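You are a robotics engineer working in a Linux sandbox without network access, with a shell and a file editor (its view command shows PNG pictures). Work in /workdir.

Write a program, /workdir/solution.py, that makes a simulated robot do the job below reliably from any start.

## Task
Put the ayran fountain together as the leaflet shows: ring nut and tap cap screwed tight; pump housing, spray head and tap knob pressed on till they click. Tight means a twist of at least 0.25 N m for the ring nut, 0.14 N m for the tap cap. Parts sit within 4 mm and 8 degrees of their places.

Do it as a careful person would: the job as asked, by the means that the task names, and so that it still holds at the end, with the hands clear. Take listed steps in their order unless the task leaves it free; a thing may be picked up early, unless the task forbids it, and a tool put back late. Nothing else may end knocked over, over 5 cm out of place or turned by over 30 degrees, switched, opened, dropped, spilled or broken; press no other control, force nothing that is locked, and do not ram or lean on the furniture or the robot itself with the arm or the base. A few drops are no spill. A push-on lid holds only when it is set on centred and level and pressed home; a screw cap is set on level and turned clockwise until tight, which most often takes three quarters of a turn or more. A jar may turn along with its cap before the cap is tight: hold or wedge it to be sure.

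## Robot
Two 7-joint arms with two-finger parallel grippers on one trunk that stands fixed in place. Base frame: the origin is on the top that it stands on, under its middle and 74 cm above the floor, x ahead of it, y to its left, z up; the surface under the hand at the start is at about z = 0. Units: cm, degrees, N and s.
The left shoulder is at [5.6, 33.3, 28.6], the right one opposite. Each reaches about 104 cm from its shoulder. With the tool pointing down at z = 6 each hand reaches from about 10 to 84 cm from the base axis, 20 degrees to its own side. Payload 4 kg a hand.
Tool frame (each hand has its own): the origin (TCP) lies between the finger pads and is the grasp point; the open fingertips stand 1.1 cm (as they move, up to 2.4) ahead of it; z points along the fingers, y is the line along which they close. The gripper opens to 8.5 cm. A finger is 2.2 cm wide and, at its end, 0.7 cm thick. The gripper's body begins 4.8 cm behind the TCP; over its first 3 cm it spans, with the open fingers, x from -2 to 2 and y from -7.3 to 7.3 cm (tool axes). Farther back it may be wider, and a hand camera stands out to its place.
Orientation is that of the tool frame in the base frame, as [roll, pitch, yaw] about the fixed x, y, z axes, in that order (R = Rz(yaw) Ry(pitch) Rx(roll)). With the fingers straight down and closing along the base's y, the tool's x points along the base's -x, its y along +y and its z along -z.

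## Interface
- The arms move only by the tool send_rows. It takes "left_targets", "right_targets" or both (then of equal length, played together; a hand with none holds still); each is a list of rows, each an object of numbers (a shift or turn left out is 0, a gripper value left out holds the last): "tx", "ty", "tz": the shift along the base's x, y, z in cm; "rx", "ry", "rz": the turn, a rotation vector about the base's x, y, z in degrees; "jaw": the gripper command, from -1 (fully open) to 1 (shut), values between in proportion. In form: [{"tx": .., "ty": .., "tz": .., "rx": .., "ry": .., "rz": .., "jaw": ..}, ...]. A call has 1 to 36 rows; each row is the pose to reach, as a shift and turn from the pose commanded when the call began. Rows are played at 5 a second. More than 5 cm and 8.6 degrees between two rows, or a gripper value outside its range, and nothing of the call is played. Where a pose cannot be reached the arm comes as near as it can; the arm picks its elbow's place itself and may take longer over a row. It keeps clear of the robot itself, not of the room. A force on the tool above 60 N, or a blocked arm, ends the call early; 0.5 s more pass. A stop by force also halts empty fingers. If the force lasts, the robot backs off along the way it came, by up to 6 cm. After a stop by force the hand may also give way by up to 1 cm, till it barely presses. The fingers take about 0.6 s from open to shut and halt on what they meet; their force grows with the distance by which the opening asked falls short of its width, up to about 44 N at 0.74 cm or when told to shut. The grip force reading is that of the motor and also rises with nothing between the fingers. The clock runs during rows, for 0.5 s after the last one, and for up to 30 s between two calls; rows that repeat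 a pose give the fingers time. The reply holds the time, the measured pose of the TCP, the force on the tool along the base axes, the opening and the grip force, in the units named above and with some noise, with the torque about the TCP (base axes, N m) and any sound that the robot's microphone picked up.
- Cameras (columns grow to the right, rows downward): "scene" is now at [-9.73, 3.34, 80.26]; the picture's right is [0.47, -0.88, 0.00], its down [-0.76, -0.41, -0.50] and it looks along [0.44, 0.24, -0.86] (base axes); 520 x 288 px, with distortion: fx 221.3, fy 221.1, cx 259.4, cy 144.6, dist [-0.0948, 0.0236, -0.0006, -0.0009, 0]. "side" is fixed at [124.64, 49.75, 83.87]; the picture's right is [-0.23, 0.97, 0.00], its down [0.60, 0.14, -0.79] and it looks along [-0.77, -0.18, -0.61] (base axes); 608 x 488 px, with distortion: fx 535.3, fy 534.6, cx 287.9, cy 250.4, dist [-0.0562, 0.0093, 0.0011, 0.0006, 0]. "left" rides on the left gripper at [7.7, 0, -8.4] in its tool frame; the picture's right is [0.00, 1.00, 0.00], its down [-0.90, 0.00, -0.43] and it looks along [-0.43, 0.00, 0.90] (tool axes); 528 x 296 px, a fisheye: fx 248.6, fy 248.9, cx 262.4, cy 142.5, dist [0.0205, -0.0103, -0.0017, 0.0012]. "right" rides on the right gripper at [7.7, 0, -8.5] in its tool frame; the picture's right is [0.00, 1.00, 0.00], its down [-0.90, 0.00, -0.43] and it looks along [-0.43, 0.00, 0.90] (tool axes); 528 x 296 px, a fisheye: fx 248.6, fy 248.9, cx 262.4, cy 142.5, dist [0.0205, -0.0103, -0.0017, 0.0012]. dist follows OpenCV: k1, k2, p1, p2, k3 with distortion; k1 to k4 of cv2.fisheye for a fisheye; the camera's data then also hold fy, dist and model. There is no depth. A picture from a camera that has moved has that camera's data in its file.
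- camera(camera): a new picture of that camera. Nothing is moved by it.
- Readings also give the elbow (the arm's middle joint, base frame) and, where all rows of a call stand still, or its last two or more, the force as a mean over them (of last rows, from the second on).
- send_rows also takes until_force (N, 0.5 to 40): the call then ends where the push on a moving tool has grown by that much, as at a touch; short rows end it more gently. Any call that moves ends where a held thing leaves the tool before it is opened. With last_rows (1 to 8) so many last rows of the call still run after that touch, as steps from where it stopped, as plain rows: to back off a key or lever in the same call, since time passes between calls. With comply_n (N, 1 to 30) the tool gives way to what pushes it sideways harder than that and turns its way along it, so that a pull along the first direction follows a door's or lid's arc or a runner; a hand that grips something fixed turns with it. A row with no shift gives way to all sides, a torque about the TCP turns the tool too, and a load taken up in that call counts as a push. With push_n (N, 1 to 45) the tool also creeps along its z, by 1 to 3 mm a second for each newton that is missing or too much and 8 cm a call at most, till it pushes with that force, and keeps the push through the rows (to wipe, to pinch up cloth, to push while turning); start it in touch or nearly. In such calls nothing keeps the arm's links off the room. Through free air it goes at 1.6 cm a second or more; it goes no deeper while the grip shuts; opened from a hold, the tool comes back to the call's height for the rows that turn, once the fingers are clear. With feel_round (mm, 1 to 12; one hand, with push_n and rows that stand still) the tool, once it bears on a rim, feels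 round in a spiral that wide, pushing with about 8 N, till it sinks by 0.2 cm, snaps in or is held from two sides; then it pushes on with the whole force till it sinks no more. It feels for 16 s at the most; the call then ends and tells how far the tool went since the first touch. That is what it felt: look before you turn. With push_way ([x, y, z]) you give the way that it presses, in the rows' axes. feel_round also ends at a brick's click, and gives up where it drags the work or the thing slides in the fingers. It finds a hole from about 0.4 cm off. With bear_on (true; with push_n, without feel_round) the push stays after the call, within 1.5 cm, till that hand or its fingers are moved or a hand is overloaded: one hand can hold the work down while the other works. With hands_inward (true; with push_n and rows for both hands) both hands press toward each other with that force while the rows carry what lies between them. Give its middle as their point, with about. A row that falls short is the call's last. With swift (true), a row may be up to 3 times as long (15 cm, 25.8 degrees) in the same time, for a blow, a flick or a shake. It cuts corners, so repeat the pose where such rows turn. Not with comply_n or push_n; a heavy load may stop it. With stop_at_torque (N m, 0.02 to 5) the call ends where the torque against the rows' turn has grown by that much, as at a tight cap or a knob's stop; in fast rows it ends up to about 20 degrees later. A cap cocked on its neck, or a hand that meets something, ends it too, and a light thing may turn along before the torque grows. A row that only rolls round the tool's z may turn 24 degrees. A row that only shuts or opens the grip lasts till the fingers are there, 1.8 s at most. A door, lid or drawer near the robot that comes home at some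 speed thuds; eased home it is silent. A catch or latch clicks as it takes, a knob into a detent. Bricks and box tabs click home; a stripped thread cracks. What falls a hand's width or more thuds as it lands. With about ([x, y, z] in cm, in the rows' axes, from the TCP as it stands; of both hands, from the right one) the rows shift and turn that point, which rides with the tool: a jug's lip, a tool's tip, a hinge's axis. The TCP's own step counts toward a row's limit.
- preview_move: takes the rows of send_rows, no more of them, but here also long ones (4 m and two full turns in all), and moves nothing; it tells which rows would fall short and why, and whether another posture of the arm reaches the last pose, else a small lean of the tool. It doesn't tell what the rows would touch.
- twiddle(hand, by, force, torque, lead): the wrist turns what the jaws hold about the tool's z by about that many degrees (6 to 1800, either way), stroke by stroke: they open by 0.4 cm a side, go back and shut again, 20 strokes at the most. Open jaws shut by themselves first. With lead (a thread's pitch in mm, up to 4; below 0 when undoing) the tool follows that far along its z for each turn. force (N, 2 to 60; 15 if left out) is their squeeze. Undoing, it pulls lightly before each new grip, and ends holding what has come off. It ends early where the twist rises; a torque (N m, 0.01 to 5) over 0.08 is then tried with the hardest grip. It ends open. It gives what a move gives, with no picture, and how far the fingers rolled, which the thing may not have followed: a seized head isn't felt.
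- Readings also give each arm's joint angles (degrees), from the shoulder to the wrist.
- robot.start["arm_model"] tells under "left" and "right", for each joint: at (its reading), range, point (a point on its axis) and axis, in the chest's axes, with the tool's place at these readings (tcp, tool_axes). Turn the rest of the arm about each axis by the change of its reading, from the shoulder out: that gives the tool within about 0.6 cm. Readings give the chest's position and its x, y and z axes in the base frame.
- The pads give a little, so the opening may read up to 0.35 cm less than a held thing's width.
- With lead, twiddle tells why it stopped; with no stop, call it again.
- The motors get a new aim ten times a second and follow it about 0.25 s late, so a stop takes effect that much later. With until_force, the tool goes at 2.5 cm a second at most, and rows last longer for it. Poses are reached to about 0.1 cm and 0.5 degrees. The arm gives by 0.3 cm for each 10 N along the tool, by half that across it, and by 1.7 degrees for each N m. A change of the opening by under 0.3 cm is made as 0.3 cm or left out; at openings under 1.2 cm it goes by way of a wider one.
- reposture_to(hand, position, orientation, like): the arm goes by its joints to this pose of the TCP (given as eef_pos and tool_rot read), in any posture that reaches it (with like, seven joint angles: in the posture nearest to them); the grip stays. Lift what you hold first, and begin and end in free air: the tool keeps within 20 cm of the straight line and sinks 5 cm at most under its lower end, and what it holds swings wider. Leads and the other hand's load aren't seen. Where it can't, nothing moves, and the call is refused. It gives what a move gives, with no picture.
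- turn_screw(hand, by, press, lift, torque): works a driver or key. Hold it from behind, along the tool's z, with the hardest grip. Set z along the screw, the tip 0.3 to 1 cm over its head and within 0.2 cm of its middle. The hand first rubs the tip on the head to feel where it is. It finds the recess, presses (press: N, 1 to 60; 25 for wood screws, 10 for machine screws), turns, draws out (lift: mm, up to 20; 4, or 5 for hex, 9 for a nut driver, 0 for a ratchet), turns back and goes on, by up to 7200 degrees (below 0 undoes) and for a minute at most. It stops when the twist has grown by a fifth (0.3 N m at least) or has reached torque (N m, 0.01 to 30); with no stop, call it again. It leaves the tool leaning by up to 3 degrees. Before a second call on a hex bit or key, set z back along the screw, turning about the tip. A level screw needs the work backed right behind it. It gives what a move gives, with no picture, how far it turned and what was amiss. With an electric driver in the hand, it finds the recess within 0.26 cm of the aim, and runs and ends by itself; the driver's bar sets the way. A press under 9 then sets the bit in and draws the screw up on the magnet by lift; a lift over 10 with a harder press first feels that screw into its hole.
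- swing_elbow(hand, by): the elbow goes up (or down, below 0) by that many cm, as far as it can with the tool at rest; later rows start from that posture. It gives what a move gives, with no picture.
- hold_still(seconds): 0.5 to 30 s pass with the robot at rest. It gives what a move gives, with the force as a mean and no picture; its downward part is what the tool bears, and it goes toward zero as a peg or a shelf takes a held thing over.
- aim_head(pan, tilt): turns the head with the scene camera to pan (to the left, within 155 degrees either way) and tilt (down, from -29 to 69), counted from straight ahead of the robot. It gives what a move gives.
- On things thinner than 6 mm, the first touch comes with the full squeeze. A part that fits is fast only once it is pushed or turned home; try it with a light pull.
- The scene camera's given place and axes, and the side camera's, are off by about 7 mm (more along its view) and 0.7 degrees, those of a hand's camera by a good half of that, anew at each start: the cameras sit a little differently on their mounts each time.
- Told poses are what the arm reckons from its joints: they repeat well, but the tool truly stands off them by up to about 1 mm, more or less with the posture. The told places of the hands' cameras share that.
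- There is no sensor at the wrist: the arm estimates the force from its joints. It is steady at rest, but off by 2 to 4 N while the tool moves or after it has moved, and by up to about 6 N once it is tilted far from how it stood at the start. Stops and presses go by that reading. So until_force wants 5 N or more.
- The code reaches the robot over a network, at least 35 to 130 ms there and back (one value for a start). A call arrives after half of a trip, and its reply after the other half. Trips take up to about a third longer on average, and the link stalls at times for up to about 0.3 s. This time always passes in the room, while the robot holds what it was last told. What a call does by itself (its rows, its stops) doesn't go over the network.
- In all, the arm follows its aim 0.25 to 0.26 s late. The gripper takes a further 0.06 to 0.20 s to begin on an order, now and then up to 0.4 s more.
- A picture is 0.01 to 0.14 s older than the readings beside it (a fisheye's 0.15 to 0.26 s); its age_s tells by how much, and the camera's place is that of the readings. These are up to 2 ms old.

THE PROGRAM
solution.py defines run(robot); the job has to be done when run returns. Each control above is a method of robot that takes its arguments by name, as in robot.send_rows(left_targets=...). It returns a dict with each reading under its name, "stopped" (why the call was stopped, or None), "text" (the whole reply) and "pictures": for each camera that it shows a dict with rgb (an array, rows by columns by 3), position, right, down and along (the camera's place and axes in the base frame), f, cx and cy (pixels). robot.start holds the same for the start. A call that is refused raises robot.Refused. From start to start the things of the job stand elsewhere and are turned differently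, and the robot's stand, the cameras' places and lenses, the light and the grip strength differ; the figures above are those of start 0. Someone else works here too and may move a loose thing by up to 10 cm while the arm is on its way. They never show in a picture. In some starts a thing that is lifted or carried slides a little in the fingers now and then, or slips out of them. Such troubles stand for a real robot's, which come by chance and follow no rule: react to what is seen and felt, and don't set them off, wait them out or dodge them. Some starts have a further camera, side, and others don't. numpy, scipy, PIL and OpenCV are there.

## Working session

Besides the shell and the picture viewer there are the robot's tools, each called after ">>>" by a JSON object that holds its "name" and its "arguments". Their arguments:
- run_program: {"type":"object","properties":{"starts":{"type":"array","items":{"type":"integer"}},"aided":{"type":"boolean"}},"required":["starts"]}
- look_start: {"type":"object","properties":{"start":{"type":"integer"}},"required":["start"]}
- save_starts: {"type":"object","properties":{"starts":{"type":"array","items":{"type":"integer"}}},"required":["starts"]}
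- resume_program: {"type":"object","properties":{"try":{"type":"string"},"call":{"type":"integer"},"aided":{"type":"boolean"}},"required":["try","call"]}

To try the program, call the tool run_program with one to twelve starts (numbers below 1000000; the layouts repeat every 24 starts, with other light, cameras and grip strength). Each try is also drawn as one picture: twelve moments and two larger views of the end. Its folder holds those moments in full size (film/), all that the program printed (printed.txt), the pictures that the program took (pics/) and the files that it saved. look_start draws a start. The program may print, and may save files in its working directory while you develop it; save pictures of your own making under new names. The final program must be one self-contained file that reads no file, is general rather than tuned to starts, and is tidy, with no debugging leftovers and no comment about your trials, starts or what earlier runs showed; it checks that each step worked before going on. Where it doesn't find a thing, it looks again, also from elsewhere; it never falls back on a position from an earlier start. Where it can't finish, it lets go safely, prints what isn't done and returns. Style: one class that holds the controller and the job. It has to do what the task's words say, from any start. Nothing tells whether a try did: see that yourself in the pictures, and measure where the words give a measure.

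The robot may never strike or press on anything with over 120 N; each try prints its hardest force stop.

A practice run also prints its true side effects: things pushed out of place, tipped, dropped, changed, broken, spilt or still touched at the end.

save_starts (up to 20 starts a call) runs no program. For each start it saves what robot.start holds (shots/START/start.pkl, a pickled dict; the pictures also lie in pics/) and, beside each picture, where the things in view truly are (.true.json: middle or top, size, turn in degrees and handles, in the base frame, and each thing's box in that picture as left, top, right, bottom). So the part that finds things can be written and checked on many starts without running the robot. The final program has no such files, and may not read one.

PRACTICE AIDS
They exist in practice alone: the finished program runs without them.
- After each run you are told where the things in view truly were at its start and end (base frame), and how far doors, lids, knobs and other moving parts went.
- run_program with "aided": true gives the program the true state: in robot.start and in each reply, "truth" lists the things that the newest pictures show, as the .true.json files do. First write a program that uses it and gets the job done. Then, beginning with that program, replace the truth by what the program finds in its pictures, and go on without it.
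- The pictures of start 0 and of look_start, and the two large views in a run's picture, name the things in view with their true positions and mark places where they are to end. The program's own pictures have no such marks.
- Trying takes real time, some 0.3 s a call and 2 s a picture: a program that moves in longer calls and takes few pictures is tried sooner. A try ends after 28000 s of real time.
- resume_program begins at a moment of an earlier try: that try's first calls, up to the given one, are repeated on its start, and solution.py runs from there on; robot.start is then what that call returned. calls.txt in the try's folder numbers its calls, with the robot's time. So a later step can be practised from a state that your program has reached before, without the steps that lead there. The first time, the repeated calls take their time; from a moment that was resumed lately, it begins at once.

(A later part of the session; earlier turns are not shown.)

```bash
cd /workdir && cat src/d_find.py
```

```text
    # ------------------------------------------------------------------ finding things

    def learn_table_colour(self, views):
        points = TABLE[40:-50:5, 45:-55:5]
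        lights = np.vstack([sample(view.light, pixels)[sample(view.free, pixels) > 0.9]
                            for view in views for pixels in [self.project(view, points)]])
        self.table = np.median(lights, 0)

    def likeness(self, view, colour):
        """How much each pixel looks like a colour, from 0 to 1."""
        light = view.light - self.table
        value, red, yellow = light.max(2), light[..., 0] - light[..., 1], light[..., 1] - light[..., 2]
        chroma = np.hypot(red, yellow)
        if colour in HUES:
            hue, leeway = HUES[colour]
            off = abs((np.degrees(np.arctan2(yellow, red)) - hue + 180) % 360 - 180)
            return ramp(chroma, 0.15, 0.33) * ramp(off, leeway + 6, leeway)
        if colour == 'striped':
            busy = cv2.blur(np.sqrt(view.slopes[..., 0] + view.slopes[..., 2]), (3, 3))
            return ramp(chroma, 0.3, 0.15) * ramp(cv2.morphologyEx(busy, cv2.MORPH_OPEN, np.ones((9, 9))), 0.012, 0.04)
        if colour == 'shiny':
            disc = cv2.getStructuringElement(cv2.MORPH_ELLIPSE, (int(2.8 * view.focal[0] / self.eye(view)[2]) | 1,) * 2)
            bright, warm = (cv2.morphologyEx(image, cv2.MORPH_TOPHAT, disc) for image in (light.mean(2), cv2.blur(red + yellow, (3, 3))))
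            return ramp(chroma, 0.35, 0.2) * np.maximum(ramp(bright, 0.05, 0.3), ramp(warm, 0.04, 0.16))
        return ramp(chroma, 0.35, 0.2) * (ramp(value, 0.2, 0.55) if colour == 'white' else ramp(value, 0.15, -0.6))

    def ground(self, points):
        """Where things let go at these points come down: on the table, on the fountain's top or in the basin."""
        radius, level = DECKS[self.landmark()]
        on_deck = np.linalg.norm((points - self.things['fountain'][:3, 3])[..., :2], axis=-1, keepdims=True) < radius
        return points * [1, 1, 0] + on_deck * level * UP

    def spots(self, name, views, lost):
        """Places at a thing's level that have its colour and size, the likeliest first, with their scores."""
        blot = BLOTS[name]
        places = self.ground(TABLE) if lost and name in FALLS else TABLE + (STEPS[name].home if name in self.placed else 0) * UP
        reach = int((blot.outer + 1.2) / CELL)
        radius = CELL * np.hypot(*np.mgrid[-reach:reach + 1, -reach:reach + 1])
        inside = (radius >= blot.hole) & (radius <= blot.inner)
        around = (radius < blot.hole - 0.4) | ((radius >= blot.outer) & (radius <= blot.outer + 1.2))
        total, weight = 0.0, 0.0
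        for view in views:
            points = places + blot.height * UP
            pixels, rays = self.project(view, points), self.eye(view) - points
            free = sample(view.free, pixels)
            match = sample(self.likeness(view, blot.colour), pixels) * free
            (seen_in, seen_around), (hits_in, hits_around) = (
                [cv2.filter2D(image, -1, mask / mask.sum()) for mask in (inside, around)] for image in (free, match))
            worth = (seen_in > 0.6) * (seen_around > 0.3) * (rays[..., 2] / np.linalg.norm(rays, axis=-1)) ** 6
            total += worth * (hits_in / (seen_in + 0.02) - hits_around / (seen_around + 0.02))
            weight += worth
        scores = total / (weight + 0.02)
        scores *= 0.2 + 0.8 * ramp(gap(LEAFLET, TABLE + [-self.hindmost, 0, 10]), -9, 0)  # the leaflet shows the same things
        peaks = np.argwhere((scores == cv2.dilate(scores, np.ones((9, 9)))) & (scores > 0.12))
        return sorted(((places[row, column], scores[row, column]) for row, column in peaks), key=lambda spot: -spot[1])

    def best_views(self, name, frame, views, count):
        """The views that show most of a thing, and from near."""
        def worth(view):
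            ray = self.eye(view) - frame[:3, 3]
            edges = outline(SHAPES[name], into_frame(frame, self.eye(view)), np.linalg.norm(ray) / 70)
            return len(self.edges_in(view, name, frame)[0]) / (len(edges) + 1) * (ray[2] / np.linalg.norm(ray)) ** 2
        rated = sorted(((worth(view), index) for index, view in enumerate(views)), reverse=True)
        return [views[index] for rating, index in rated[:count] if rating > 0.2]

    def match(self, name, frame, views, roam, solids=None):
        """How well a thing's edges lie on those in the views, if it may be off this pose by roam cm."""
        return sum(self.best_shift(view, pixels, normals, roam * view.focal[0] / np.linalg.norm(self.eye(view) - frame[:3, 3]))[1]
                   for view in views for _, pixels, normals in [self.edges_in(view, name, frame, solids)] if len(pixels)) / len(views)

    def lie(self, name, spot, views, tilts, loose=False):
        """The pose near a spot, at any turn and one of these tilts, that the views bear out best, and how well.

        With loose the thing may also be on top of another, or lean on it at about such a tilt.
        """
        roam, column = 2.5 if name in RODS else 1.0, np.linspace(spot, spot + 4 * UP, 41)
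        floors = [spot, *column[self.room(column, self.group(name)) < 0.01][-1:]] if loose else [spot]
        starts, fits = [], []
        for floor, tilt in product(floors, tilts):
            frames = pose(floor, np.arange(0, *(TURNS.get(name, (1, 1)) if tilt % 180 == 0 else (360, 20)))) @ resting(name, tilt)
            matches = np.array([self.match(name, frame, views[:2], roam) for frame in frames])
            peaks = np.flatnonzero(matches >= np.maximum(np.roll(matches, 1), np.roll(matches, -1)))
            peaks = peaks[np.argsort(-matches[peaks])[:4 if name == 'fountain' else 2]]
            starts += zip(matches[peaks], frames[peaks])
            fits += [self.refine(name, frame, views, roam, False) for frame in frames[peaks] if tilt in rests_of(name)]
        if loose and name not in RODS:
            level = [fit[1] for fit in fits]
            for _, start in sorted(starts, key=lambda start: -start[0])[:8]:
                evidence, frame, support = self.refine(name, start, views, roam, True)
                fits.append((evidence, next((other for other in level if alike(name, frame, other)), frame), support))
        self.note('      lie', [(round(tilt_of(fit[1])), round(float(middle_of(name, fit[1])[2]), 1), round(float(fit[2]), 2), round(fit[0])) for fit in sorted(fits, key=lambda f: f[0])[:-5:-1]])
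        return max(fits, key=lambda fit: fit[0])[1:]

    def refine(self, name, frame, views, roam, leaning):
        """Fits a pose to the views, on its level or leaning any way. Returns the evidence for it, the pose and its support."""
        def moved(x):
            middle = middle_of(name, frame)
            return pose(middle + [x[0], x[1], x[3] if leaning else 0], x[2], *x[4:]) @ pose(-middle) @ frame
        for shift in (roam + 0.5, 0.5, 0.3)[:2 + leaning]:
            x, support = self.fit(name, views, lambda x, view: (moved(x), self.mount), (2, 2, 10, 1, 10, 10)[:3 + 3 * leaning], shift)
            frame = moved(x)
        points, count = into_base(frame, skin(name)), sum(len(self.edges_in(view, name, frame)[0]) for view in views)
        afloat, sunk = min(self.room(points, self.group(name)).min(), points[:, 2].min()), -points[:, 2].min()
        doubt = 0.03 + 0.4 * max(afloat - 0.3, sunk - 0.2, 0) if leaning else 0
        return (support - doubt - 0.4) * count, frame, support * ramp(count, 0, 70)

    def plausible(self, name, frame, views):
        """Whether a part in this pose is clear of the other things and has its own colour in the views."""
        points = into_base(frame, skin(name))
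        tints = [sample(cv2.dilate(self.likeness(view, BLOTS[name].colour), np.ones((5, 5))), self.project(view, points)[None])[0]
                 [self.in_sight(view, name, points)] for view in views]
        return self.room(points, (name,)).min() > -0.5 and np.concatenate([*tints, [0]]).mean() > 0.4

    def breed(self, cost, rows, spread, steps):
        """The least cost, and its row, that comes of varying the best of these rows by ever smaller steps."""
        for step in steps:
            costs = cost(rows)
            best = rows[np.argsort(costs)[:10]]
            rows = np.vstack([best, np.resize(best, (250, len(spread))) + self.dice.normal(0, step, (250, len(spread))) * spread])
        return costs.min(), rows[0]

    def lay(self, name, spot, views):
        """The pose near a spot in which a rod, flat or leaning, best covers a gleam in the views, and how well it does."""
        length, rest, tilts = top_of(name, np.eye(4)), rests_of(name)[1], np.arange(50, 131)
        levels = [spot[2] + middle_of(name, resting(name, tilt))[2] for tilt in tilts]
        along, aside = np.mgrid[-0.8:length + 1:0.3, -2:2.1:0.2]
        inside = np.any([(along > s.z0) & (along < s.z1) & (abs(aside) < s.r0 - 0.05) for s in SHAPES[name]], 0)
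        near = cv2.dilate(inside.astype(np.uint8), np.ones((7, 7))) > 0
        along, aside, inside = along[near, None] - length / 2, aside[near, None], inside[near]
        gleams = [self.likeness(view, 'shiny') * view.free for view in views]

        def axis(rows, places):  # rows of [x, y, yaw, tilt]
            middles = np.c_[rows[:, :2], np.interp(rows[:, 3], tilts, levels)]
            return middles[:, None] + places * pose(yaw=rows[:, 2], pitch=rows[:, 3])[:, None, :3, 2]

        def cover(rows, view):
            points = axis(rows, along)
            across = np.cross(points[:, -1:] - points[:, :1], self.eye(view) - points[:, :1])
            return points + aside * across / np.linalg.norm(across, axis=-1, keepdims=True)

        def misfit(rows):
            rows[:, 3] = np.where(abs(rows[:, 3] - rest) < 2, rest, np.clip(rows[:, 3], tilts[0], tilts[-1]))
            weights = seen * np.where(inside, 1 / ((seen * inside).sum() + 30), -1 / ((seen * ~inside).sum() + 30))
            covered = sum(sample(gleam, self.project(view, cover(rows, view))) @ weight for view, gleam, weight in zip(views, gleams, weights))
            room = self.room(axis(rows, np.linspace(-length / 2, length / 2, 9)[:, None]), (name,)).min(1)
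            return 0.3 * ramp(room, 0.2, -0.3) + (rows[:, 3] != rest) * (0.02 + 0.2 * ramp(room, 1.3, 2.0)) - covered
        seen, spread, fits = np.ones((len(views), len(inside))), (1, 1, 8, 10), []
        rows = self.dice.normal([*spot[:2], 0, rest], [1.5, 1.5, 360, 10], (2500, 4))
        x, y, yaw, tilt = rough = self.breed(misfit, rows, spread, (0.8, 0.6, 0.4, 0.3))[1]
        seen = np.array([self.in_sight(view, name, cover(rough[None], view)[0]) for view in views])
        for rows in ([rough, (x, y, yaw, rest)], [(x, y, yaw + 180, 180 - tilt), (x, y, yaw + 180, rest)]):
            cost, row = self.breed(misfit, np.array(rows), spread, (0.4, 0.3, 0.2, 0.15, 0.1, 0.06, 0.04))
            frame = pose((*row[:2], spot[2]), row[2]) @ resting(name, round(row[3]))
            fits.append((self.match(name, frame, views, 0.5, SHAPES[name][:1]), cost, frame))
        self.note('      lie', [(round(tilt_of(fit[2])), round(angles(fit[2])[0]), round(float(-fit[1]), 3), round(float(fit[0]), 2)) for fit in fits])
        thick, cost, frame = max(fits, key=lambda fit: fit[0])  # its thick part tells its ends apart
        return frame, ramp(thick, 0, 0.14) * ramp(cost, 0, -0.83)

    def search(self, name, views, last=None, tried=()):
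        """The poses at which the views seem to show a thing, the likeliest first.

        A lost thing is likelier near the point where it was last, and may have fallen over or onto another.
        Places already tried are left out.
        """
        lost = last is not None
        skip = [*self.group(name), *(other for other in BLOTS if lost and BLOTS[other].colour != BLOTS[name].colour)]
        spots = [(score / (1 + np.linalg.norm((spot - last)[:2]) / 20) if lost else score, spot) for spot, score in self.spots(name, views, lost)
                 if self.room(spot + np.outer((0.5, 1.5, 5), UP), skip).min() > (0.2 if lost else 0.7 * BLOTS[name].inner)
                 and all(np.linalg.norm((spot - place)[:2]) > 1.5 for place in tried)]
        spots, found = sorted(spots, key=lambda entry: -entry[0])[:10 if lost else 16], []
        for (score, spot), (next_score, _) in zip(spots, [*spots[1:], (0.04 if lost else 0.12, None)]):
            shown = self.best_views(name, pose(spot), views, 3)
            if not shown:
                frame, support = None, 0.0
            elif name in RODS:
                frame, support = self.lay(name, spot, shown)
            else:
                frame, support = self.lie(name, spot, shown, rests_of(name) if lost else (0,))
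            self.note('   cand', name, spot[:2].round(1), round(score, 2), round(support, 2))
            if support > (0.2 if lost else 0.35):
                found = sorted([*found, (score * support, frame)], key=lambda entry: entry[0])
            while found and found[-1][0] > next_score:
                yield found.pop()[1]

    def room(self, points, skip=()):
        """The distance from points to the robot's stand or the nearest of the known things."""
        gaps = [gap(SHAPES[name], into_frame(frame, points)) for name, frame in self.things.items() if name not in skip]
        return np.min([gap(ROBOT, points), *gaps], 0)

    def landmark(self):
        """The thing that shows best where the fountain stands."""
        return 'basin' if 'basin' in self.placed else 'fountain'

    def group(self, name):
        """A thing and all that moves with it."""
        if name == self.landmark():
            return 'fountain', *self.placed
        return name, *(rod for rod in RODS if name == 'block' and rod in self.things and rod not in self.placed)

    def enter(self, name, frame):
        """Notes where a thing is now, with all that moves with it."""
        shift = frame @ np.linalg.inv(self.things.setdefault(name, frame))
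        self.things.update({other: shift @ self.things[other] for other in self.group(name)})

    def stock_block(self, views):
        """Places the riser and the piston, which is the white one, in the drying block's holes."""
        holes = self.things['block'] @ HOLES
        stems = holes[:, None, :3, 3] + np.outer(np.linspace(3, 7.5, 10), UP)
        whiteness = sum((sample(self.likeness(view, 'white'), pixels) * sample(view.free, pixels)).mean(1)
                        for view in self.best_views('block', self.things['block'], views, 4) for pixels in [self.project(view, stems)])
        self.note('   whiteness', whiteness)
        for name, hole in zip(RODS, holes[np.argsort(whiteness)]):
            if name not in self.placed:
                self.things[name] = hole

    def find(self, names, views):
        """Enters those of these things that the views show upright on the table, and returns the others."""
        missing = []
        for name in names:
            frame = self.things.get(name)
            frame = frame if frame is None else self.sighted(name, frame, self.best_views(name, frame, views, 3))
            frame = next(self.search(name, views), None) if frame is None else frame
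            if frame is None:
                missing.append(name)
                continue
            self.enter(name, frame)
            if name == 'block':
                self.stock_block(views)
        return missing

    def note(self, *words):
        pass
```

```bash
cd /workdir && cat src/e_motion.py
```

```text
    # ------------------------------------------------------------------ moving

    def call(self, control, **arguments):
        reply = getattr(self.robot, control)(**arguments)
        self.now = {**self.now, **reply}
        self.heard += str(reply.get('heard', ''))
        if 'left the tool' in (reply['stopped'] or ''):
            raise RuntimeError('it slipped out of the fingers')
        return reply

    def hand(self, side='left'):
        return pose(self.now[f'{side}_eef_pos'], *self.now[f'{side}_tool_rot'][::-1]) @ pose(pitch=180)

    def here(self, side='left'):
        return stance(self.hand(side), side, self.now[f'{side}_joint angles'])

    def look(self):
        picture = self.call('camera', camera='left')['pictures']['left']
        return self.view_of(picture, self.hand(), self.now['left_width'])

    @staticmethod
    def rows(start, frames, width=None):
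        turns = Rotation.from_matrix(frames[:, :3, :3] @ start[:3, :3].T).as_rotvec(degrees=True)
        jaw = {} if width is None else {'jaw': 1 - 2 * width / WIDE}
        return [dict(zip(('tx', 'ty', 'tz', 'rx', 'ry', 'rz'), row), **jaw)
                for row in np.c_[frames[:, :3, 3] - start[:3, 3], turns].tolist()]

    def follow(self, frames, side='left', width=None, touch=None):
        """Takes a hand through poses. With touch (N) it stops at that push and returns True."""
        options, size = ({'until_force': touch}, 36) if touch else ({}, 20)
        frames = frames if touch else np.concatenate([frames, frames[[-1, -1]]])
        for piece in np.array_split(frames, -(-len(frames) // size)):
            stopped = self.call('send_rows', **{f'{side}_targets': self.rows(self.hand(side), piece, width)}, **options)['stopped']
            if stopped and touch:
                return True
            if stopped or apart(self.hand(side), piece[-1]) > 1.5:
                raise RuntimeError(f'the {side} hand did not get where it was sent')
        return False

    def glide(self, goal, step=2.0, side='left', **options):
        """Moves a hand in a straight line, by step cm a row."""
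        return self.follow(paced([[self.here(side), stance(goal, side)]], step), side, **options)

    def set_jaws(self, width, sides=('left',), by_way_of=()):
        rows = [{'jaw': float(np.clip(1 - 2 * opening / WIDE, -1, 1))} for opening in (*by_way_of, *[width] * 4)]
        self.call('send_rows', **{f'{side}_targets': rows for side in sides})

    def gaps(self, hands, spheres, skip=()):
        """For each pose of a hand, the distance from each of its spheres to what stands around."""
        points = spread_over(hands, spheres[:, :3])
        table = np.where(spheres[:, 3] > 0.5, points[..., 2], np.inf)  # fingertips and loads may come down to it
        return np.min([self.room(points, skip), gap(LEAFLET, points - [self.hindmost, 0, 0]), table], 0) - spheres[:, 3]

    @staticmethod
    def bulk(width, name=None, grasp=None):
        """The spheres that cover a hand and the part that it holds."""
        load = into_base(grasp, skin(name)) if name else np.empty((0, 3))
        return np.vstack([hand_spheres(width), np.c_[load, np.zeros(len(load))]])

    def awkwardness(self, hands, spheres, side='left', skip=(), backs=(0, 3, 7, 12)):
        """How hard each pose is to come to along the hand's z, for what stands around and for the joints."""
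        crowding = [np.exp(-self.gaps(hands @ pose(back * UP), spheres, skip) / 0.35).sum(1) for back in backs]
        return np.sum(crowding, 0) + strain(hands, side) + strain(hands @ pose(backs[-1] * UP), side) + (joints(hands, side)[:, 6] / 400) ** 2

    def travel(self, goal, side='left', width=None):
        """Takes a hand to a pose by the shortest way that keeps well clear of everything."""
        start, end = self.here(side), stance(goal, side)
        spheres = self.bulk(max(width or 0, self.now[f'{side}_width']), *(self.held.name, self.held.grasp) if self.held else ())
        far, ways = np.linalg.norm((end - start)[:2]) > 6, []
        for leave, arrive, bulge in product((0, 4, 9, 15, 22, 30), (0, 4, 9, 15, 22, 30), (0, 0.35)):
            middle = arc(backed(start, leave), backed(end, arrive), bulge, side)
            legs = [[start, middle[0]]] * (leave > 0) + [middle] + [[middle[-1], end]] * (arrive > 0)
            lows = [into_base(pose(place[:3], *place[3:]), spheres[:, :3])[:, 2].min() for place in middle[[0, -1]]]
            hands = paced(legs, 1.5)
            ways.append((len(hands) + 3 * far * np.maximum(CLEAR - np.array(lows), 0).sum(), hands, legs))
        best, best_cost = None, np.inf
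        for cost, hands, legs in sorted(ways, key=lambda way: way[0]):
            if cost >= best_cost:
                break
            cost += (100 * np.exp(-self.gaps(hands, spheres).min(1) / 0.6) + 5 * strain(hands, side)).sum()
            if cost < best_cost:
                best, best_cost = legs, cost
        self.note('travel', side, end.round(1), 'cost', round(best_cost), 'gap', self.gaps(paced(best, 1.5), spheres).min().round(1))
        tight = self.gaps(paced(best, 1.5), spheres).min() < 0
        if self.follow(paced(best, 3.0 if self.held else 4.5), side, width, touch=15 if tight else None):
            raise RuntimeError(f'the {side} hand met something on its way')
        if abs(self.now[f'{side}_joint angles'][2]) > 20 and self.gaps(goal[None], spheres).min() > 3:
            self.raise_elbow(goal, side)

    def raise_elbow(self, goal, side):
        """Brings the elbow, which drifts aside on long ways, back up."""
        try:
            self.call('reposture_to', hand=side, position=goal[:3, 3].tolist(), like=joints(goal, side).tolist(),
                      orientation=angles(goal @ pose(pitch=180))[::-1].tolist())
        except self.robot.Refused:
            return
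        self.glide(goal, side=side)

    def look_from(self, goal, width=None):
        self.travel(goal, width=width)
        return self.look()

    def tour(self, hands):
        """The views from those of these poses that the left hand can take with ease."""
        easy = self.awkwardness(np.array(hands), hand_spheres(WIDE), backs=(0,)) < 2
        return [self.look_from(hand, WIDE) for hand in np.array(hands)[easy]]

    def overlook(self, points):
        """The views from high over the table at these rows of [x, y, yaw]."""
        return self.tour([pose((x, y, 36), yaw) for x, y, yaw in points])
```

```bash
cd /workdir && cat src/f_job.py | head -330
```

```text
    # ------------------------------------------------------------------ getting the lie of the table

    def survey(self):
        """Finds the fountain, the camera's seat on the hand, and all the parts."""
        self.travel(pose(*PARKED), 'right')
        views, missing = [], [name for name in BLOTS if name not in RODS]
        for points in SURVEYS:
            views += self.overlook(points)
            self.learn_table_colour(views)
            if 'fountain' in missing and not self.find(['fountain'], views):
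                self.circle_fountain(views)
                missing.remove('fountain')
            missing = self.find(missing, views)
            if not missing:
                break
        if 'fountain' in missing:
            raise RuntimeError('the fountain is nowhere to be seen')
        self.homes = np.array([frame[:3, 3] for name, frame in self.things.items() if name not in RODS])

    def circle_fountain(self, views):
        around = ((1, 3, 26, -270), (9, 0, 28, -270), (5, -6, 25, -180), (2, 8, 33, -180), (9, -2, 27, -90), (1, -4, 29, -90))
        close = self.tour([pose(self.things['fountain'][:3, 3] + place[:3], place[3]) for place in around])
        views = close + self.best_views('fountain', self.things['fountain'], views, 2)
        self.calibrate(views)
        ways = [self.settle('fountain', self.things['fountain'] @ pose(yaw=yaw), close[::2]) for yaw in (0, 90, 180, 270)]
        self.things['fountain'] = max(ways, key=lambda way: way[1])[0]  # its plate is nearly square with its drum
        support = self.calibrate(views)
        self.note('calibrated', support)
        if support < 0.55:
            self.mount = np.eye(4)
            raise RuntimeError('the fountain is not where it seemed to be')

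    def find_again(self, name):
        """Looks for a thing that may have moved or fallen: first around where it was, then all over the table."""
        last, views, tried = self.ground(middle_of(name, self.things.get(name, self.things['fountain']))), [], []
        for points in ([(*(last + 6 * heading(yaw))[:2], yaw) for yaw in (-90, -270)], *SURVEYS):
            views += self.overlook(points)
            standing = [pose(last)] * (name in RODS)  # a standing rod hardly shows from high up
            at_block = 'block' in self.things and gap(SHAPES['block'], into_frame(self.things['block'], last)) < 2
            if standing and (at_block or tried) and not self.find(['block'], views):
                standing = [self.things[name]]
            for guess in chain(standing, islice(self.search(name, views, last, tried), 2)):
                if self.inspect(name, guess):
                    self.hindmost = min(self.hindmost, middle_of(name, self.things[name])[0] + 2)
                    return
                tried.append(middle_of(name, guess))
        raise RuntimeError(f'the {name} is nowhere to be seen')

    def close_views(self, name):
        """Looks at a thing from up to three sides, from where least hides it."""
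        frame, view, chosen = self.things[name], self.look(), []
        yaws, backs, heights = np.array(list(product(range(-330, -29, 30), (0, 6, 12), (8, 14, 22)))).T
        hands = pose((*middle_of(name, frame)[:2], top_of(name, frame)), yaws) @ pose(np.c_[-backs, 0 * backs, heights])
        outlooks = [SimpleNamespace(**{**vars(view), 'camera': hand @ np.linalg.inv(view.hand) @ view.camera}) for hand in hands]
        worths = np.array([self.in_sight(outlook, name, into_base(frame, skin(name)) + UP / 2).mean() for outlook in outlooks])
        worths -= (backs + heights + abs(yaws + 180) / 30) / 100 + self.awkwardness(hands, hand_spheres(WIDE), backs=(0,))
        while len(chosen) < 3 and worths.max() > 0:
            chosen.append(worths.argmax())
            worths -= ramp(abs((yaws - yaws[chosen[-1]] + 180) % 360 - 180), 90, 0)
        return [self.look_from(hands[index], WIDE) for index in sorted(chosen, reverse=True)]

    def inspect(self, name, guess):
        """Looks closely at what may be a thing, tells whether it is that, and if so notes how it stands or lies."""
        before, rests = dict(self.things), rests_of(name)
        spot = guess[:3, 3] if tilt_of(guess) < 1 else self.ground(middle_of(name, guess))
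        self.enter(name, guess)
        views = self.close_views(name)
        if len(views) < 2:
            frame, support = guess, 0.0
        elif name in RODS:
            frame, support = max(self.lie(name, spot, views, rests[::2], True), self.lay(name, self.ground(spot), views), key=lambda fit: fit[1])
        elif name in FALLS:
            frame, support = self.lie(name, spot, views, {*rests, *range(20, min(rests[-1] + 61, 180), 20)}, True)
            support *= self.plausible(name, frame, views)
        else:
            frame, support = self.lie(name, spot, views, rests)
        self.note('inspected', name, frame, support)
        self.enter(name, frame)
        if support < 0.56:
            self.things = before
        return support >= 0.56

    def fountain_stays(self, view):
        """Whether a view shows the fountain where it was, or too little of it to tell."""
        name = self.landmark()
        if len(self.edges_in(view, name, self.things[name])[0]) < 60:
            return True
        seen = self.sighted(name, self.things[name], [view], roam=0.6)
        return seen is not None and apart(seen, self.things[name]) < 0.6

    def sighted(self, name, frame, views, solids=None, roam=1.0):
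        """A thing's pose near the one expected, or None if the views don't show it there."""
        seen, support = self.settle(name, frame, views, roam, solids)
        self.note('sighted', name, seen, support, (seen - frame)[:2, 3].round(2))
        return seen if support > 0.4 else None

    # ------------------------------------------------------------------ taking a part and setting it on

    def seat(self, name):
        """Where a part is to stand, at the table's height."""
        frame = self.things[STEPS[name].onto] @ pose((AHEAD.get(name, 0), 0, 0))
        return pose(frame[:3, 3] * [1, 1, 0], angles(frame)[0])

    def found_on_seat(self, name):
        """Whether a part that slipped out of the fingers over its seat has landed there. Unless it is cocked it counts as set on."""
        expected = self.seat(name) @ pose(STEPS[name].rest * UP)
        if name not in self.things or np.linalg.norm((self.things[name] - expected)[:2, 3]) > 3:
            return False
        self.things[name] = expected
        views = self.close_views(name)
        _, seen, support = self.refine(name, expected, views, 0.5, leaning=True)
        self.note('on seat', name, (seen - expected)[:3, 3].round(2), round(tilt_of(seen)), round(support, 2))
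        if support < 0.56 or not self.plausible(name, seen, views):
            return False
        if tilt_of(seen) < 7 and np.linalg.norm((middle_of(name, seen) - expected[:3, 3])[:2]) < 0.3:
            self.placed.append(name)
        else:
            self.things[name] = seen
        return True

    def plan(self, name):
        """The easiest way to hold a part: the hand's pose in the part's frame, and the part's turns at both ends."""
        grip, step = GRIPS[name], STEPS[name]
        turns = pose(yaw=np.arange(0, 360, 180 if name in TURNS else 15))
        spheres = np.vstack([hand_spheres(grip.opening), hand_spheres(grip.width)])
        plans, passed = [], (name, step.onto) if step.onto in RODS else (name,)
        for lean, way in product({0, grip.lean / 2, -grip.lean / 2, grip.lean, -grip.lean}, (1, -1) if grip.aside else (0,)):
            height = grip.height + FINGER / 2 * abs(np.sin(np.radians(lean)))
            hold = pose((0, way * grip.aside, height), pitch=lean) @ pose(tip_reach(grip.width) * UP)
            take = self.awkwardness(self.things[name] @ turns @ hold, spheres, skip=(name,))
            put = self.awkwardness(self.seat(name) @ pose(step.rest * UP) @ turns @ hold, spheres, skip=passed)
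            plans.append((take.min() + put.min() + abs(lean) * (0.3 if grip.height < 0.5 else 0.03), hold, turns[take.argmin()], turns[put.argmin()]))
        best = min(plans, key=lambda plan: plan[0])
        self.note('plan', name, np.round([plan[0] for plan in plans], 1), angles(best[1]).round())
        return best[1:]

    def take(self, name):
        """Picks a part up, and returns the turn with which it is to be set on."""
        grip = GRIPS[name]
        top = top_of(name, np.eye(4))
        for _ in range(4):
            self.set_right(name)
            hold, turn, final_turn = self.plan(name)
            if self.awkwardness((self.things[name] @ turn @ hold)[None], hand_spheres(grip.opening), skip=(name,)) > 25 and self.nudge(name):
                self.find_again(name)
                continue
            expected = self.things[name] @ turn
            view = self.look_from(expected @ hold @ pose((max(top + 2.5, 6.5 - expected[2, 3]) - grip.height) * UP), grip.opening)
            seen = self.sighted(name, expected, [view])
            if seen is None:
                self.find_again(name)
                continue
            self.things[name] = seen
            if apart(seen, expected) < 0.6:
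                self.glide(seen @ hold @ pose((top - grip.height + 1.0) * UP))
                self.pick(name, grip, hold)
                return final_turn
        raise RuntimeError('it would not stay in sight')

    def pick(self, name, grip, hold):
        """Takes the open hand to this pose in a part's frame, grips the part and lifts it."""
        self.close_on(name, grip, {'left': self.things[name] @ hold})
        self.glide(pose(3 * UP) @ self.hand(), 1.0)
        self.note('lifted', name)
        self.glide(self.hand() @ pose(5 * UP))

    def close_on(self, name, grip, goals):
        """Lowers open hands round a part, sees that it is still there, and grips it."""
        origin = self.things[name]
        for side, goal in goals.items():
            if self.glide(goal, 0.5, side, touch=8):
                raise RuntimeError('the fingers met something on their way to it')
            self.glide(goal, side=side)
        seen = self.sighted(name, origin, [self.look()]) if tilt_of(origin) < 1 else origin
        if seen is None or apart(seen, origin) > 0.6:
            raise RuntimeError('it is not between the fingers')
        self.set_jaws(0, goals, by_way_of=np.linspace(grip.opening, grip.width - 0.3, 5)[1:] if grip.width > 1.2 else ())
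        if not all(self.grips(grip, side) for side in goals):
            raise RuntimeError('the fingers did not close on it')
        del self.things[name]
        self.heard = ''
        self.held = SimpleNamespace(name=name, grip=grip, origin=origin, goals=goals, grasp=np.linalg.inv(self.hand()) @ origin)
        self.note('gripped', name)

    def grips(self, grip, side):
        """Whether a hand's opening is that of this grip."""
        return max(grip.width - 0.7, 0.15) < self.now[f'{side}_width'] < grip.width + 0.3

    def load(self):
        return self.hand() @ self.held.grasp

    def carry(self, goal, step=2.0, touch=None):
        """Takes the held part to a pose in a straight line. With touch (N) it stops at that push."""
        if len(self.held.goals) == 1:
            return self.glide(goal @ np.linalg.inv(self.held.grasp), step, touch=touch)
        frames = paced([[np.r_[frame[:3, 3], angles(frame)] for frame in (self.load(), goal)]], step)
        for piece in np.array_split(frames, -(-len(frames) // 34)):
            rows = self.rows(self.load(), piece if touch else np.concatenate([piece, piece[[-1, -1]]]))
            if self.call('send_rows', left_targets=rows, right_targets=rows, about=(self.load() - self.hand('right'))[:3, 3].tolist(),
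                         **({'until_force': touch} if touch else {}))['stopped']:
                if not touch:
                    raise RuntimeError('the hands did not get where they were sent')
                return True
        return False

    def hover(self, goal):
        """Brings the held part from above to a pose in free air."""
        if len(self.held.goals) == 1:
            self.travel(goal @ np.linalg.inv(self.held.grasp) @ pose(3 * UP))
        else:
            for frame in (self.load(), goal):
                self.carry(pose((STEPS['basin'].entry + 2 - frame[2, 3]) * UP) @ frame)
        self.carry(goal)
        self.note('hover', self.held.name, goal)

    def line_up(self, view):
        """Takes from one view of the held part over the fountain how the two stand to each other."""
        load = self.load()

        def placing(x, view=None):
            return pose(x[:3]) @ load @ pose((0, 0, 0), 0, *x[3:]), self.mount
        x, support = self.fit(self.held.name, [view], placing, (1, 1, 1, 10, 10), roam=0.6)
        fountain = self.sighted('fountain', self.things['fountain'], [view], roam=0.4)
        self.note('line up', x.round(2), round(support, 2))
        if fountain is None or support < 0.5:
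            raise RuntimeError('it is not over its seat')
        self.held.grasp = np.linalg.inv(self.hand()) @ placing(x)[0]
        self.things['fountain'][:3, 3] = fountain[:3, 3]

    def lower(self, goal, leeway=0.3):
        """Lowers the held part till it bears, feels round or pushes if that is too soon, and tells whether it got to the goal."""
        self.carry(pose(-0.4 * UP) @ goal, 0.2, touch=7)
        both = len(self.held.goals) == 2
        if self.load()[2, 3] > goal[2, 3] + leeway:
            self.note('feel', self.held.name, self.load()[2, 3])
            if not both and self.call('send_rows', left_targets=[{}] * 2, push_n=9, feel_round=6, push_way=[0, 0, -1])['stopped']:
                leeway = 1.0  # it is in, and may have slid in the fingers
            self.carry(pose((goal[2, 3] - 0.4 - self.load()[2, 3]) * UP) @ self.load(), 0.2, touch=18 if both else 7)
        self.note('set', self.held.name, self.load()[2, 3])
        return self.load()[2, 3] < goal[2, 3] + leeway

    def put(self, name, turn):
        """Sees that the fountain is still in its place, sets the held part on its seat and lets go of it."""
        step = STEPS[name]
        above, low = turn @ pose((step.entry + 1.5) * UP), step.entry < CLEAR
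        self.hover(self.seat(name) @ (pose((3, 0, CLEAR)) @ turn if low else above))
        view = self.look()
        if name != 'basin' and not self.fountain_stays(view):
            raise RuntimeError('the fountain has been moved')
        if low:
            self.hover(self.seat(name) @ above)
        if name == 'gasket':
            self.line_up(view)
            self.carry(self.seat(name) @ above)
            self.note('hover', name, self.seat(name) @ above)
        seat = self.seat(name) @ turn
        if not self.lower(seat @ pose(step.rest * UP), 1.0 if name in GUIDED else 0.3):
            self.carry(self.seat(name) @ above, 1.0)
            raise RuntimeError('it would not go on')
        if name == 'piston':
            self.carry(pose((step.home - 0.3 - self.load()[2, 3]) * UP) @ self.load(), 0.3, touch=32)
        self.placed.append(name)
        self.let_go(seat @ pose(min(self.load()[2, 3], step.rest) * UP))

    def let_go(self, place):
        held, self.things[self.held.name], self.held = self.held, place, None
        self.open_and_rise(held.grip.width + 1.0, held.goals)

    def open_and_rise(self, width, sides):
        self.set_jaws(width, sides)
        for side in sides:
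            self.glide(self.hand(side) @ pose(5 * UP), 1.0, side, touch=15)
        if 'right' in sides:
            self.travel(pose(*PARKED), 'right')

    # ------------------------------------------------------------------ a part that has fallen over

    def free_places(self, name, tilt):
        """Poses at which there is room to set a part down at this tilt."""
        places = np.array([pose(point, yaw) for point in self.homes for yaw in range(0, 360, 30)]) @ resting(name, tilt)
        rooms = self.room(spread_over(places, skin(name)), (name,)).min(1)
        return places[rooms >= min(4 if name in RODS else 1.5, rooms.max())]

    def effort(self, name, grip, hands):
        """How hard it is to take a fallen part, or to leave it, at each pose of the hand; endless where it can't be done."""
        spheres, costs = np.vstack([hand_spheres(grip.opening), hand_spheres(grip.width)]), np.full(len(hands), np.inf)
        able = (hands[:, 2, 2] > 0.4) & (tip_height(hands, grip.opening, grip.width) > 0) & (strain(hands, 'left') < 10)
        if able.any():
            costs[able] = sum(self.awkwardness(pose(rise * UP) @ hands[able], spheres, skip=(name,), backs=backs)
                              for rise, backs in ((0, (0, 3, 8)), (3, (0, 6))))
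        return costs

    def plan_righting(self, name, may_shift):
        """The easiest way to get a fallen part nearer to upright: the grip, its turn, the hand's pose in its frame, and its new pose.

        With may_shift it may instead be laid down at a handier place, as a rod has to be that leans on something.
        """
        lying, rests, takes = self.things[name], rests_of(name), []
        tilt, level = round(tilt_of(lying)), np.degrees(np.arctan2(lying[2, 1], lying[2, 0]))
        turns = pose(yaw=(0, 180) if name in TURNS else level + np.arange(0, 360, 15))
        if name in RODS:
            aims = [0] if tilt < 30 else [0] * (tilt == rests[1]) + [rests[1]] * (may_shift or tilt != rests[1])
        else:
            aims = [aim for aim in (20, *rests) if -15 < tilt - aim < 112 and (may_shift or aim < max(tilt - 25, 21))]
        for aim in aims:
            places = self.free_places(name, aim)
            later = aim / 15 + np.linalg.norm(places[:, :2, 3] - lying[:2, 3], axis=1) / 100 + ramp(places[:, 0, 3], 35, 50)
            if aim > 20:
                later += np.min([self.effort(name, grip, places @ hold) for grip, hold in righting_holds(name, aim, max(aim - 90, 0), (9,))
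                                 if grip.height > 4 or name not in RODS], 0)
            for grip, hold in righting_holds(name, tilt, aim):
                costs = self.effort(name, grip, lying @ turns @ hold) + abs(grip.lean - 5) / 20 + self.dice.random() / 2
                if costs.min() < 12:
                    takes.append((costs.min() + later.min(), grip, turns[costs.argmin()], hold, places, later - later.min()))
        best, best_cost = None, 50
        for cost, grip, turn, hold, places, later in sorted(takes, key=lambda take: take[0]):
            if cost > best_cost - 1:
                break
            some = np.argsort(later + strain(places @ hold, 'left'))[:40]
            costs = cost + later[some] + self.effort(name, grip, places[some] @ hold)
            if costs.min() < best_cost:
                best, best_cost = (grip, turn, hold, places[some[costs.argmin()]]), costs.min()
        self.note('righting', name, tilt, 'cost', round(best_cost, 1), 'least', len(takes) and round(min(take[0] for take in takes), 1), best and (round(tilt_of(best[3])), best[0].height, best[0].lean, self.effort(name, best[0], (lying @ best[1] @ best[2])[None]).round(1), stance(lying @ best[1] @ best[2], 'left').round(), stance(best[3] @ best[2], 'left').round()))
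        return best

    def nudge(self, name):
        """Pushes a part out of a spot that is too tight for the fingers, with their shut tips, and tells whether it could."""
        frame, spheres = self.things[name], hand_spheres(0)
        body = into_base(frame, skin(name))
```

```bash
cd /workdir && cat src/f_job.py | tail -n +331; cat src/g_run.py
```

```text
        def stroke(rows):  # rows of [the fingertips' stance, the way that they push]
            return pose(rows[:, :3], *rows[:, 3:6].T) @ pose(tip_reach(0) * UP), 5 * heading(rows[:, 6])

        def own_gap(hands):
            return (gap(SHAPES[name], into_frame(frame, spread_over(hands, spheres[:, :3]))) - spheres[:, 3]).min(1)

        def cost(rows):
            hands, shifts = stroke(rows)
            faults = [0.25 - tip_height(hands, 0, 0), 0.6 + own_gap(pose(shifts / 3) @ hands),
                      *(0.15 - own_gap(hands @ pose(back * UP)) for back in (0, 1.5, 4))]
            costs = 200 * np.maximum(faults, 0).sum(0)
            for share, softness in ((0, 0.3), (0.5, 0.5), (1, 1.5)):
                rooms = self.room(body + (0.2 + 0.5 * share) * shifts[:, None], (name,)).min(1)
                costs += 20 * np.exp(-rooms / softness) + self.awkwardness(pose(share * shifts) @ hands, spheres, skip=(name,), backs=(0, 5))
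            return costs
        ways = self.dice.uniform(0, 360, 1500)
        rows = np.c_[self.dice.choice(body, len(ways)) - 1.5 * heading(ways), self.dice.normal(0, (360, 15, 15), (len(ways), 3)), ways]
        least, row = self.breed(cost, rows, (1, 1, 0.5, 30, 12, 12, 20), (1, 0.8, 0.6, 0.5, 0.4, 0.3, 0.2, 0.1, 0.1))
        self.note('nudge', name, least.round(1), row.round(1))
        if least > 80:
            return False
        (hand,), (shift,) = stroke(row[None])
        self.travel(hand @ pose(6 * UP), width=0)
        if not self.glide(hand, 0.5, touch=8):
            self.glide(pose(shift) @ hand, 0.4, touch=10)
        self.glide(self.hand() @ pose(6 * UP), 1.0, touch=15)
        return True

    def move(self, name, grip, turn, hold, place):
        """Takes a fallen part and leaves it in a new pose."""
        self.things[name] = self.things[name] @ turn
        self.travel(self.things[name] @ hold @ pose(6 * UP), width=grip.opening)
        self.pick(name, grip, hold)
        self.hover(pose(3 * UP) @ place)
        self.lower(place, 1.0)
        self.let_go(place)

    def set_right(self, name):
        """Stands a part up if it has fallen over, by up to a quarter turn for each grip."""
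        for count in range(6):
            if tilt_of(self.things[name]) < 1:
                return
            plan = self.plan_righting(name, count < 3)
            if plan:
                self.move(name, *plan)
            elif not self.nudge(name):
                raise RuntimeError('there is no room for the fingers where it lies')
            self.find_again(name)
        raise RuntimeError('it would not stay upright')

    # ------------------------------------------------------------------ the basin

    def handle_holds(self, frames, side, handles):
        """How hard it is for a hand to hold the basin at these poses by these handles, either way round, and those holds."""
        grip = GRIPS['basin']
        holds = np.concatenate([pose((0, SIDES[handle] * grip.aside, grip.height + tip_reach(grip.width)), [-90, 90]) for handle in handles])
        costs = [self.awkwardness(frames @ hold, self.bulk(grip.opening), side, ('basin',), (0, 5)) for hold in holds]
        return np.transpose(costs) + 0.5 * np.arange(len(holds)), holds

    def grip_basin(self, sides, goal):
        """Grips the basin with both hands or with one, in the way that is easiest here and at the goal."""
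        basin, goals = self.things['basin'], {}
        for side in sides:
            costs, holds = self.handle_holds(np.array([basin, goal]), side, [side] if len(sides) == 2 else SIDES)
            goals[side] = basin @ holds[costs.sum(0).argmin()]
            self.travel(goals[side] @ pose(5 * UP), side, GRIPS['basin'].opening)
        self.close_on('basin', GRIPS['basin'], goals)

    def handier_place(self):
        """A pose near the basin's own at which both arms reach its handles much better, if there is one."""
        moves = np.array(list(product((0, 3, 6, -3), (0, 3, 6, -3, -6), (0, 15, 30, -15, -30))))
        frames = self.things['basin'] @ pose(moves * [1, 1, 0], moves[:, 2])
        costs = sum(self.handle_holds(frames, side, [side])[0].min(1) for side in SIDES)
        costs += np.exp(-self.gaps(frames, self.bulk(0, 'basin', np.eye(4))[len(hand_spheres(0)):], ('basin',)).min(1) / 0.5) * 20
        costs += np.linalg.norm(moves * [1, 1, 0.2], axis=1) / 2
        self.note('handier', moves[costs.argmin()], costs[0].round(1), costs.min().round(1))
        return frames[costs.argmin()] if costs.min() < costs[0] - 1 else None

    def take_basin(self):
        """Picks the basin up with both hands, after the left has drawn it to where the right can reach it."""
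        for _ in range(4):
            views = self.tour(self.things['basin'] @ pose([(3, 4, 20), (3, -4, 20), (0, 0, 22)], [-270, -90, -180]))
            seen = self.sighted('basin', self.things['basin'], views)
            if seen is None:
                self.find_again('basin')
                continue
            self.things['basin'] = seen
            handier = self.handier_place()
            if handier is None:
                break
            self.grip_basin(['left'], handier)
            self.carry(handier, 0.5)
            self.let_go(handier)
        else:
            raise RuntimeError('it would not stay in sight and reach')
        self.grip_basin(SIDES, self.seat('basin') @ pose(STEPS['basin'].rest * UP))
        self.carry(seen @ pose(2 * UP), 0.5)
        self.note('lifted', 'basin')
        return np.eye(4)

    # ------------------------------------------------------------------ making a part fast

    def over(self, name, height, width, turn=0):
        """The easiest pose of an upright hand, turned by about that much, with its fingertips that high over a part's foot."""
        yaws = np.arange(0, 360, 15)
        hands = pose(self.things[name][:3, 3] + (height + tip_reach(width)) * UP, yaws)
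        costs = self.awkwardness(hands, self.bulk(width), skip=(name,), backs=(0, 5))
        turns = abs((yaws - angles(self.hand())[0] + 180) % 360 - 180)
        return hands[(costs + abs(turns - turn) / 200).argmin()]

    def screw(self, name):
        """Turns a part clockwise till it is tight."""
        grip, (twist, squeeze, lead) = GRIPS[name], SCREWS[name]
        goal = self.over(name, grip.height, grip.width)
        self.travel(goal @ pose(4 * UP), width=grip.width + 0.8)
        if self.glide(goal, 0.4, touch=8):
            raise RuntimeError('the fingers met something on their way to it')
        for _ in range(6):
            reply = self.call('twiddle', hand='left', by=720, force=squeeze, torque=twist, lead=lead)
            self.note('twiddle', name, reply['stopped'], reply.get('fingers rolled'), reply.get('strokes'), self.here().round(2))
            if 'torque asked for' in (reply['stopped'] or ''):
                break
            self.glide(pose((*goal[:2, 3], self.hand()[2, 3]), angles(self.hand())[0]))
        else:
            raise RuntimeError('it did not get tight')
        self.glide(self.hand() @ pose(4 * UP), 1.0)

    def press(self, name):
        """Presses a part home with the fingertips, each push harder and across the last, and feels that it is there."""
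        step = STEPS[name]
        for count, force in enumerate(CLICK_PUSHES if name in CLICKS else PUSHES):
            goal = self.over(name, step.felt, step.apart, 90 if count else 0)
            self.travel(goal @ pose(2.5 * UP), width=step.apart)
            deep = pose((step.home - self.things[name][2, 3] - 2.0) * UP) @ goal
            for push in (7, force):
                self.glide(deep, 0.2, touch=push)
                height = self.hand()[2, 3] - tip_reach(self.now['left_width']) - step.felt
                self.note('pressed', name, push, round(height - step.home, 2), self.heard, self.now['left_width'])
                if height < step.home + 0.2 and self.clicked(name):
                    break
            self.glide(goal @ pose(2.5 * UP), 1.0, width=step.apart + 0.8)
            if height < step.home + 0.2 and self.clicked(name):
                return
        raise RuntimeError('it would not go home')

    def clicked(self, name):
        """Whether a part that has to click has done so, and has not sprung off since."""
        return name not in CLICKS or self.heard.rfind('snap') > self.heard.rfind('pop')

    def confirm(self, name):
        """Sees that a part stands in its place."""
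        step = STEPS[name]
        expected = self.seat(name) @ pose(step.home * UP)
        self.things[name] = expected
        if name == 'basin':
            views = self.tour(expected @ pose([(3, 0, 15), (12, 0, 12)], [-90, -180]))
        elif name in TURNS:
            views = [self.look_from(self.hand() @ pose(4 * UP))]
        else:
            top = max(solid.z1 for solid in SHAPES[name])
            views = [self.look_from(self.over(name, max(top, step.entry - step.home) + 3, 4), 4)]
        seen = self.sighted(name, expected, views, roam=0.5)
        if seen is None or apart(seen, expected) > 0.5:
            raise RuntimeError('it does not stand in its place')
        self.things[name] = seen

    # ------------------------------------------------------------------ the job

    def free_hands(self):
        """Sets down what the hands hold, where it came from, and draws them back empty."""
        held = self.held
        if held and all(self.grips(held.grip, side) for side in held.goals):
            self.hover(pose(4 * UP) @ held.origin)
            self.lower(held.origin, 1.0)
            self.let_go(held.origin)
        elif held:
            self.things[held.name], self.held = pose(self.load()[:3, 3] * [1, 1, 0], angles(self.load())[0]), None
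            for side in sorted(held.goals, key=lambda side: self.grips(held.grip, side)):
                if self.grips(held.grip, side):
                    self.glide(pose((self.hand(side) - held.goals[side])[2, 3] * UP) @ held.goals[side], 1.0, side)
                    self.glide(held.goals[side], 0.4, side, touch=20)
                self.open_and_rise(held.grip.opening, [side])
        else:
            for side in SIDES:
                if self.hand(side)[2, 3] < 36:
                    self.open_and_rise(max(self.now[f'{side}_width'], 0) + 0.8, [side])

    def fit_part(self, name):
        """Does one step of the leaflet."""
        unsure, self.unsure, self.hindmost = self.unsure, False, self.homes[:, 0].min()
        if (unsure or name == 'basin') and not all(map(self.fountain_stays, self.overlook([(*self.things['fountain'][:2, 3], -180)]))):
            self.find_again(self.landmark())
        if name not in self.placed and (unsure or name not in self.things) and not self.found_on_seat(name):
            self.find_again(name)
        if name not in self.placed:
            self.put(name, self.take_basin() if name == 'basin' else self.take(name))
        if name in SCREWS:
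            self.screw(name)
        if STEPS[name].felt:
            self.press(name)
        self.confirm(name)

    def persist(self, step, *arguments):
        """Does a step, afresh each time that something goes wrong, and tells whether it got done."""
        for attempt in range(ATTEMPTS):
            try:
                if attempt:
                    self.free_hands()
                step(*arguments)
                return True
            except (RuntimeError, self.robot.Refused) as trouble:
                self.say(': '.join([*arguments, str(trouble)]))
                self.unsure = True
        return False

    def say(self, words):
        print(words)

    def run(self):
        left = list(STEPS)
        if self.persist(self.survey):
            while left and self.persist(self.fit_part, left[0]):
                left.pop(0)
        self.persist(self.free_hands)
        print('Not done: ' + ', '.join(left) if left else 'The fountain is put together.')


def run(robot):
    FountainJob(robot).run()
```

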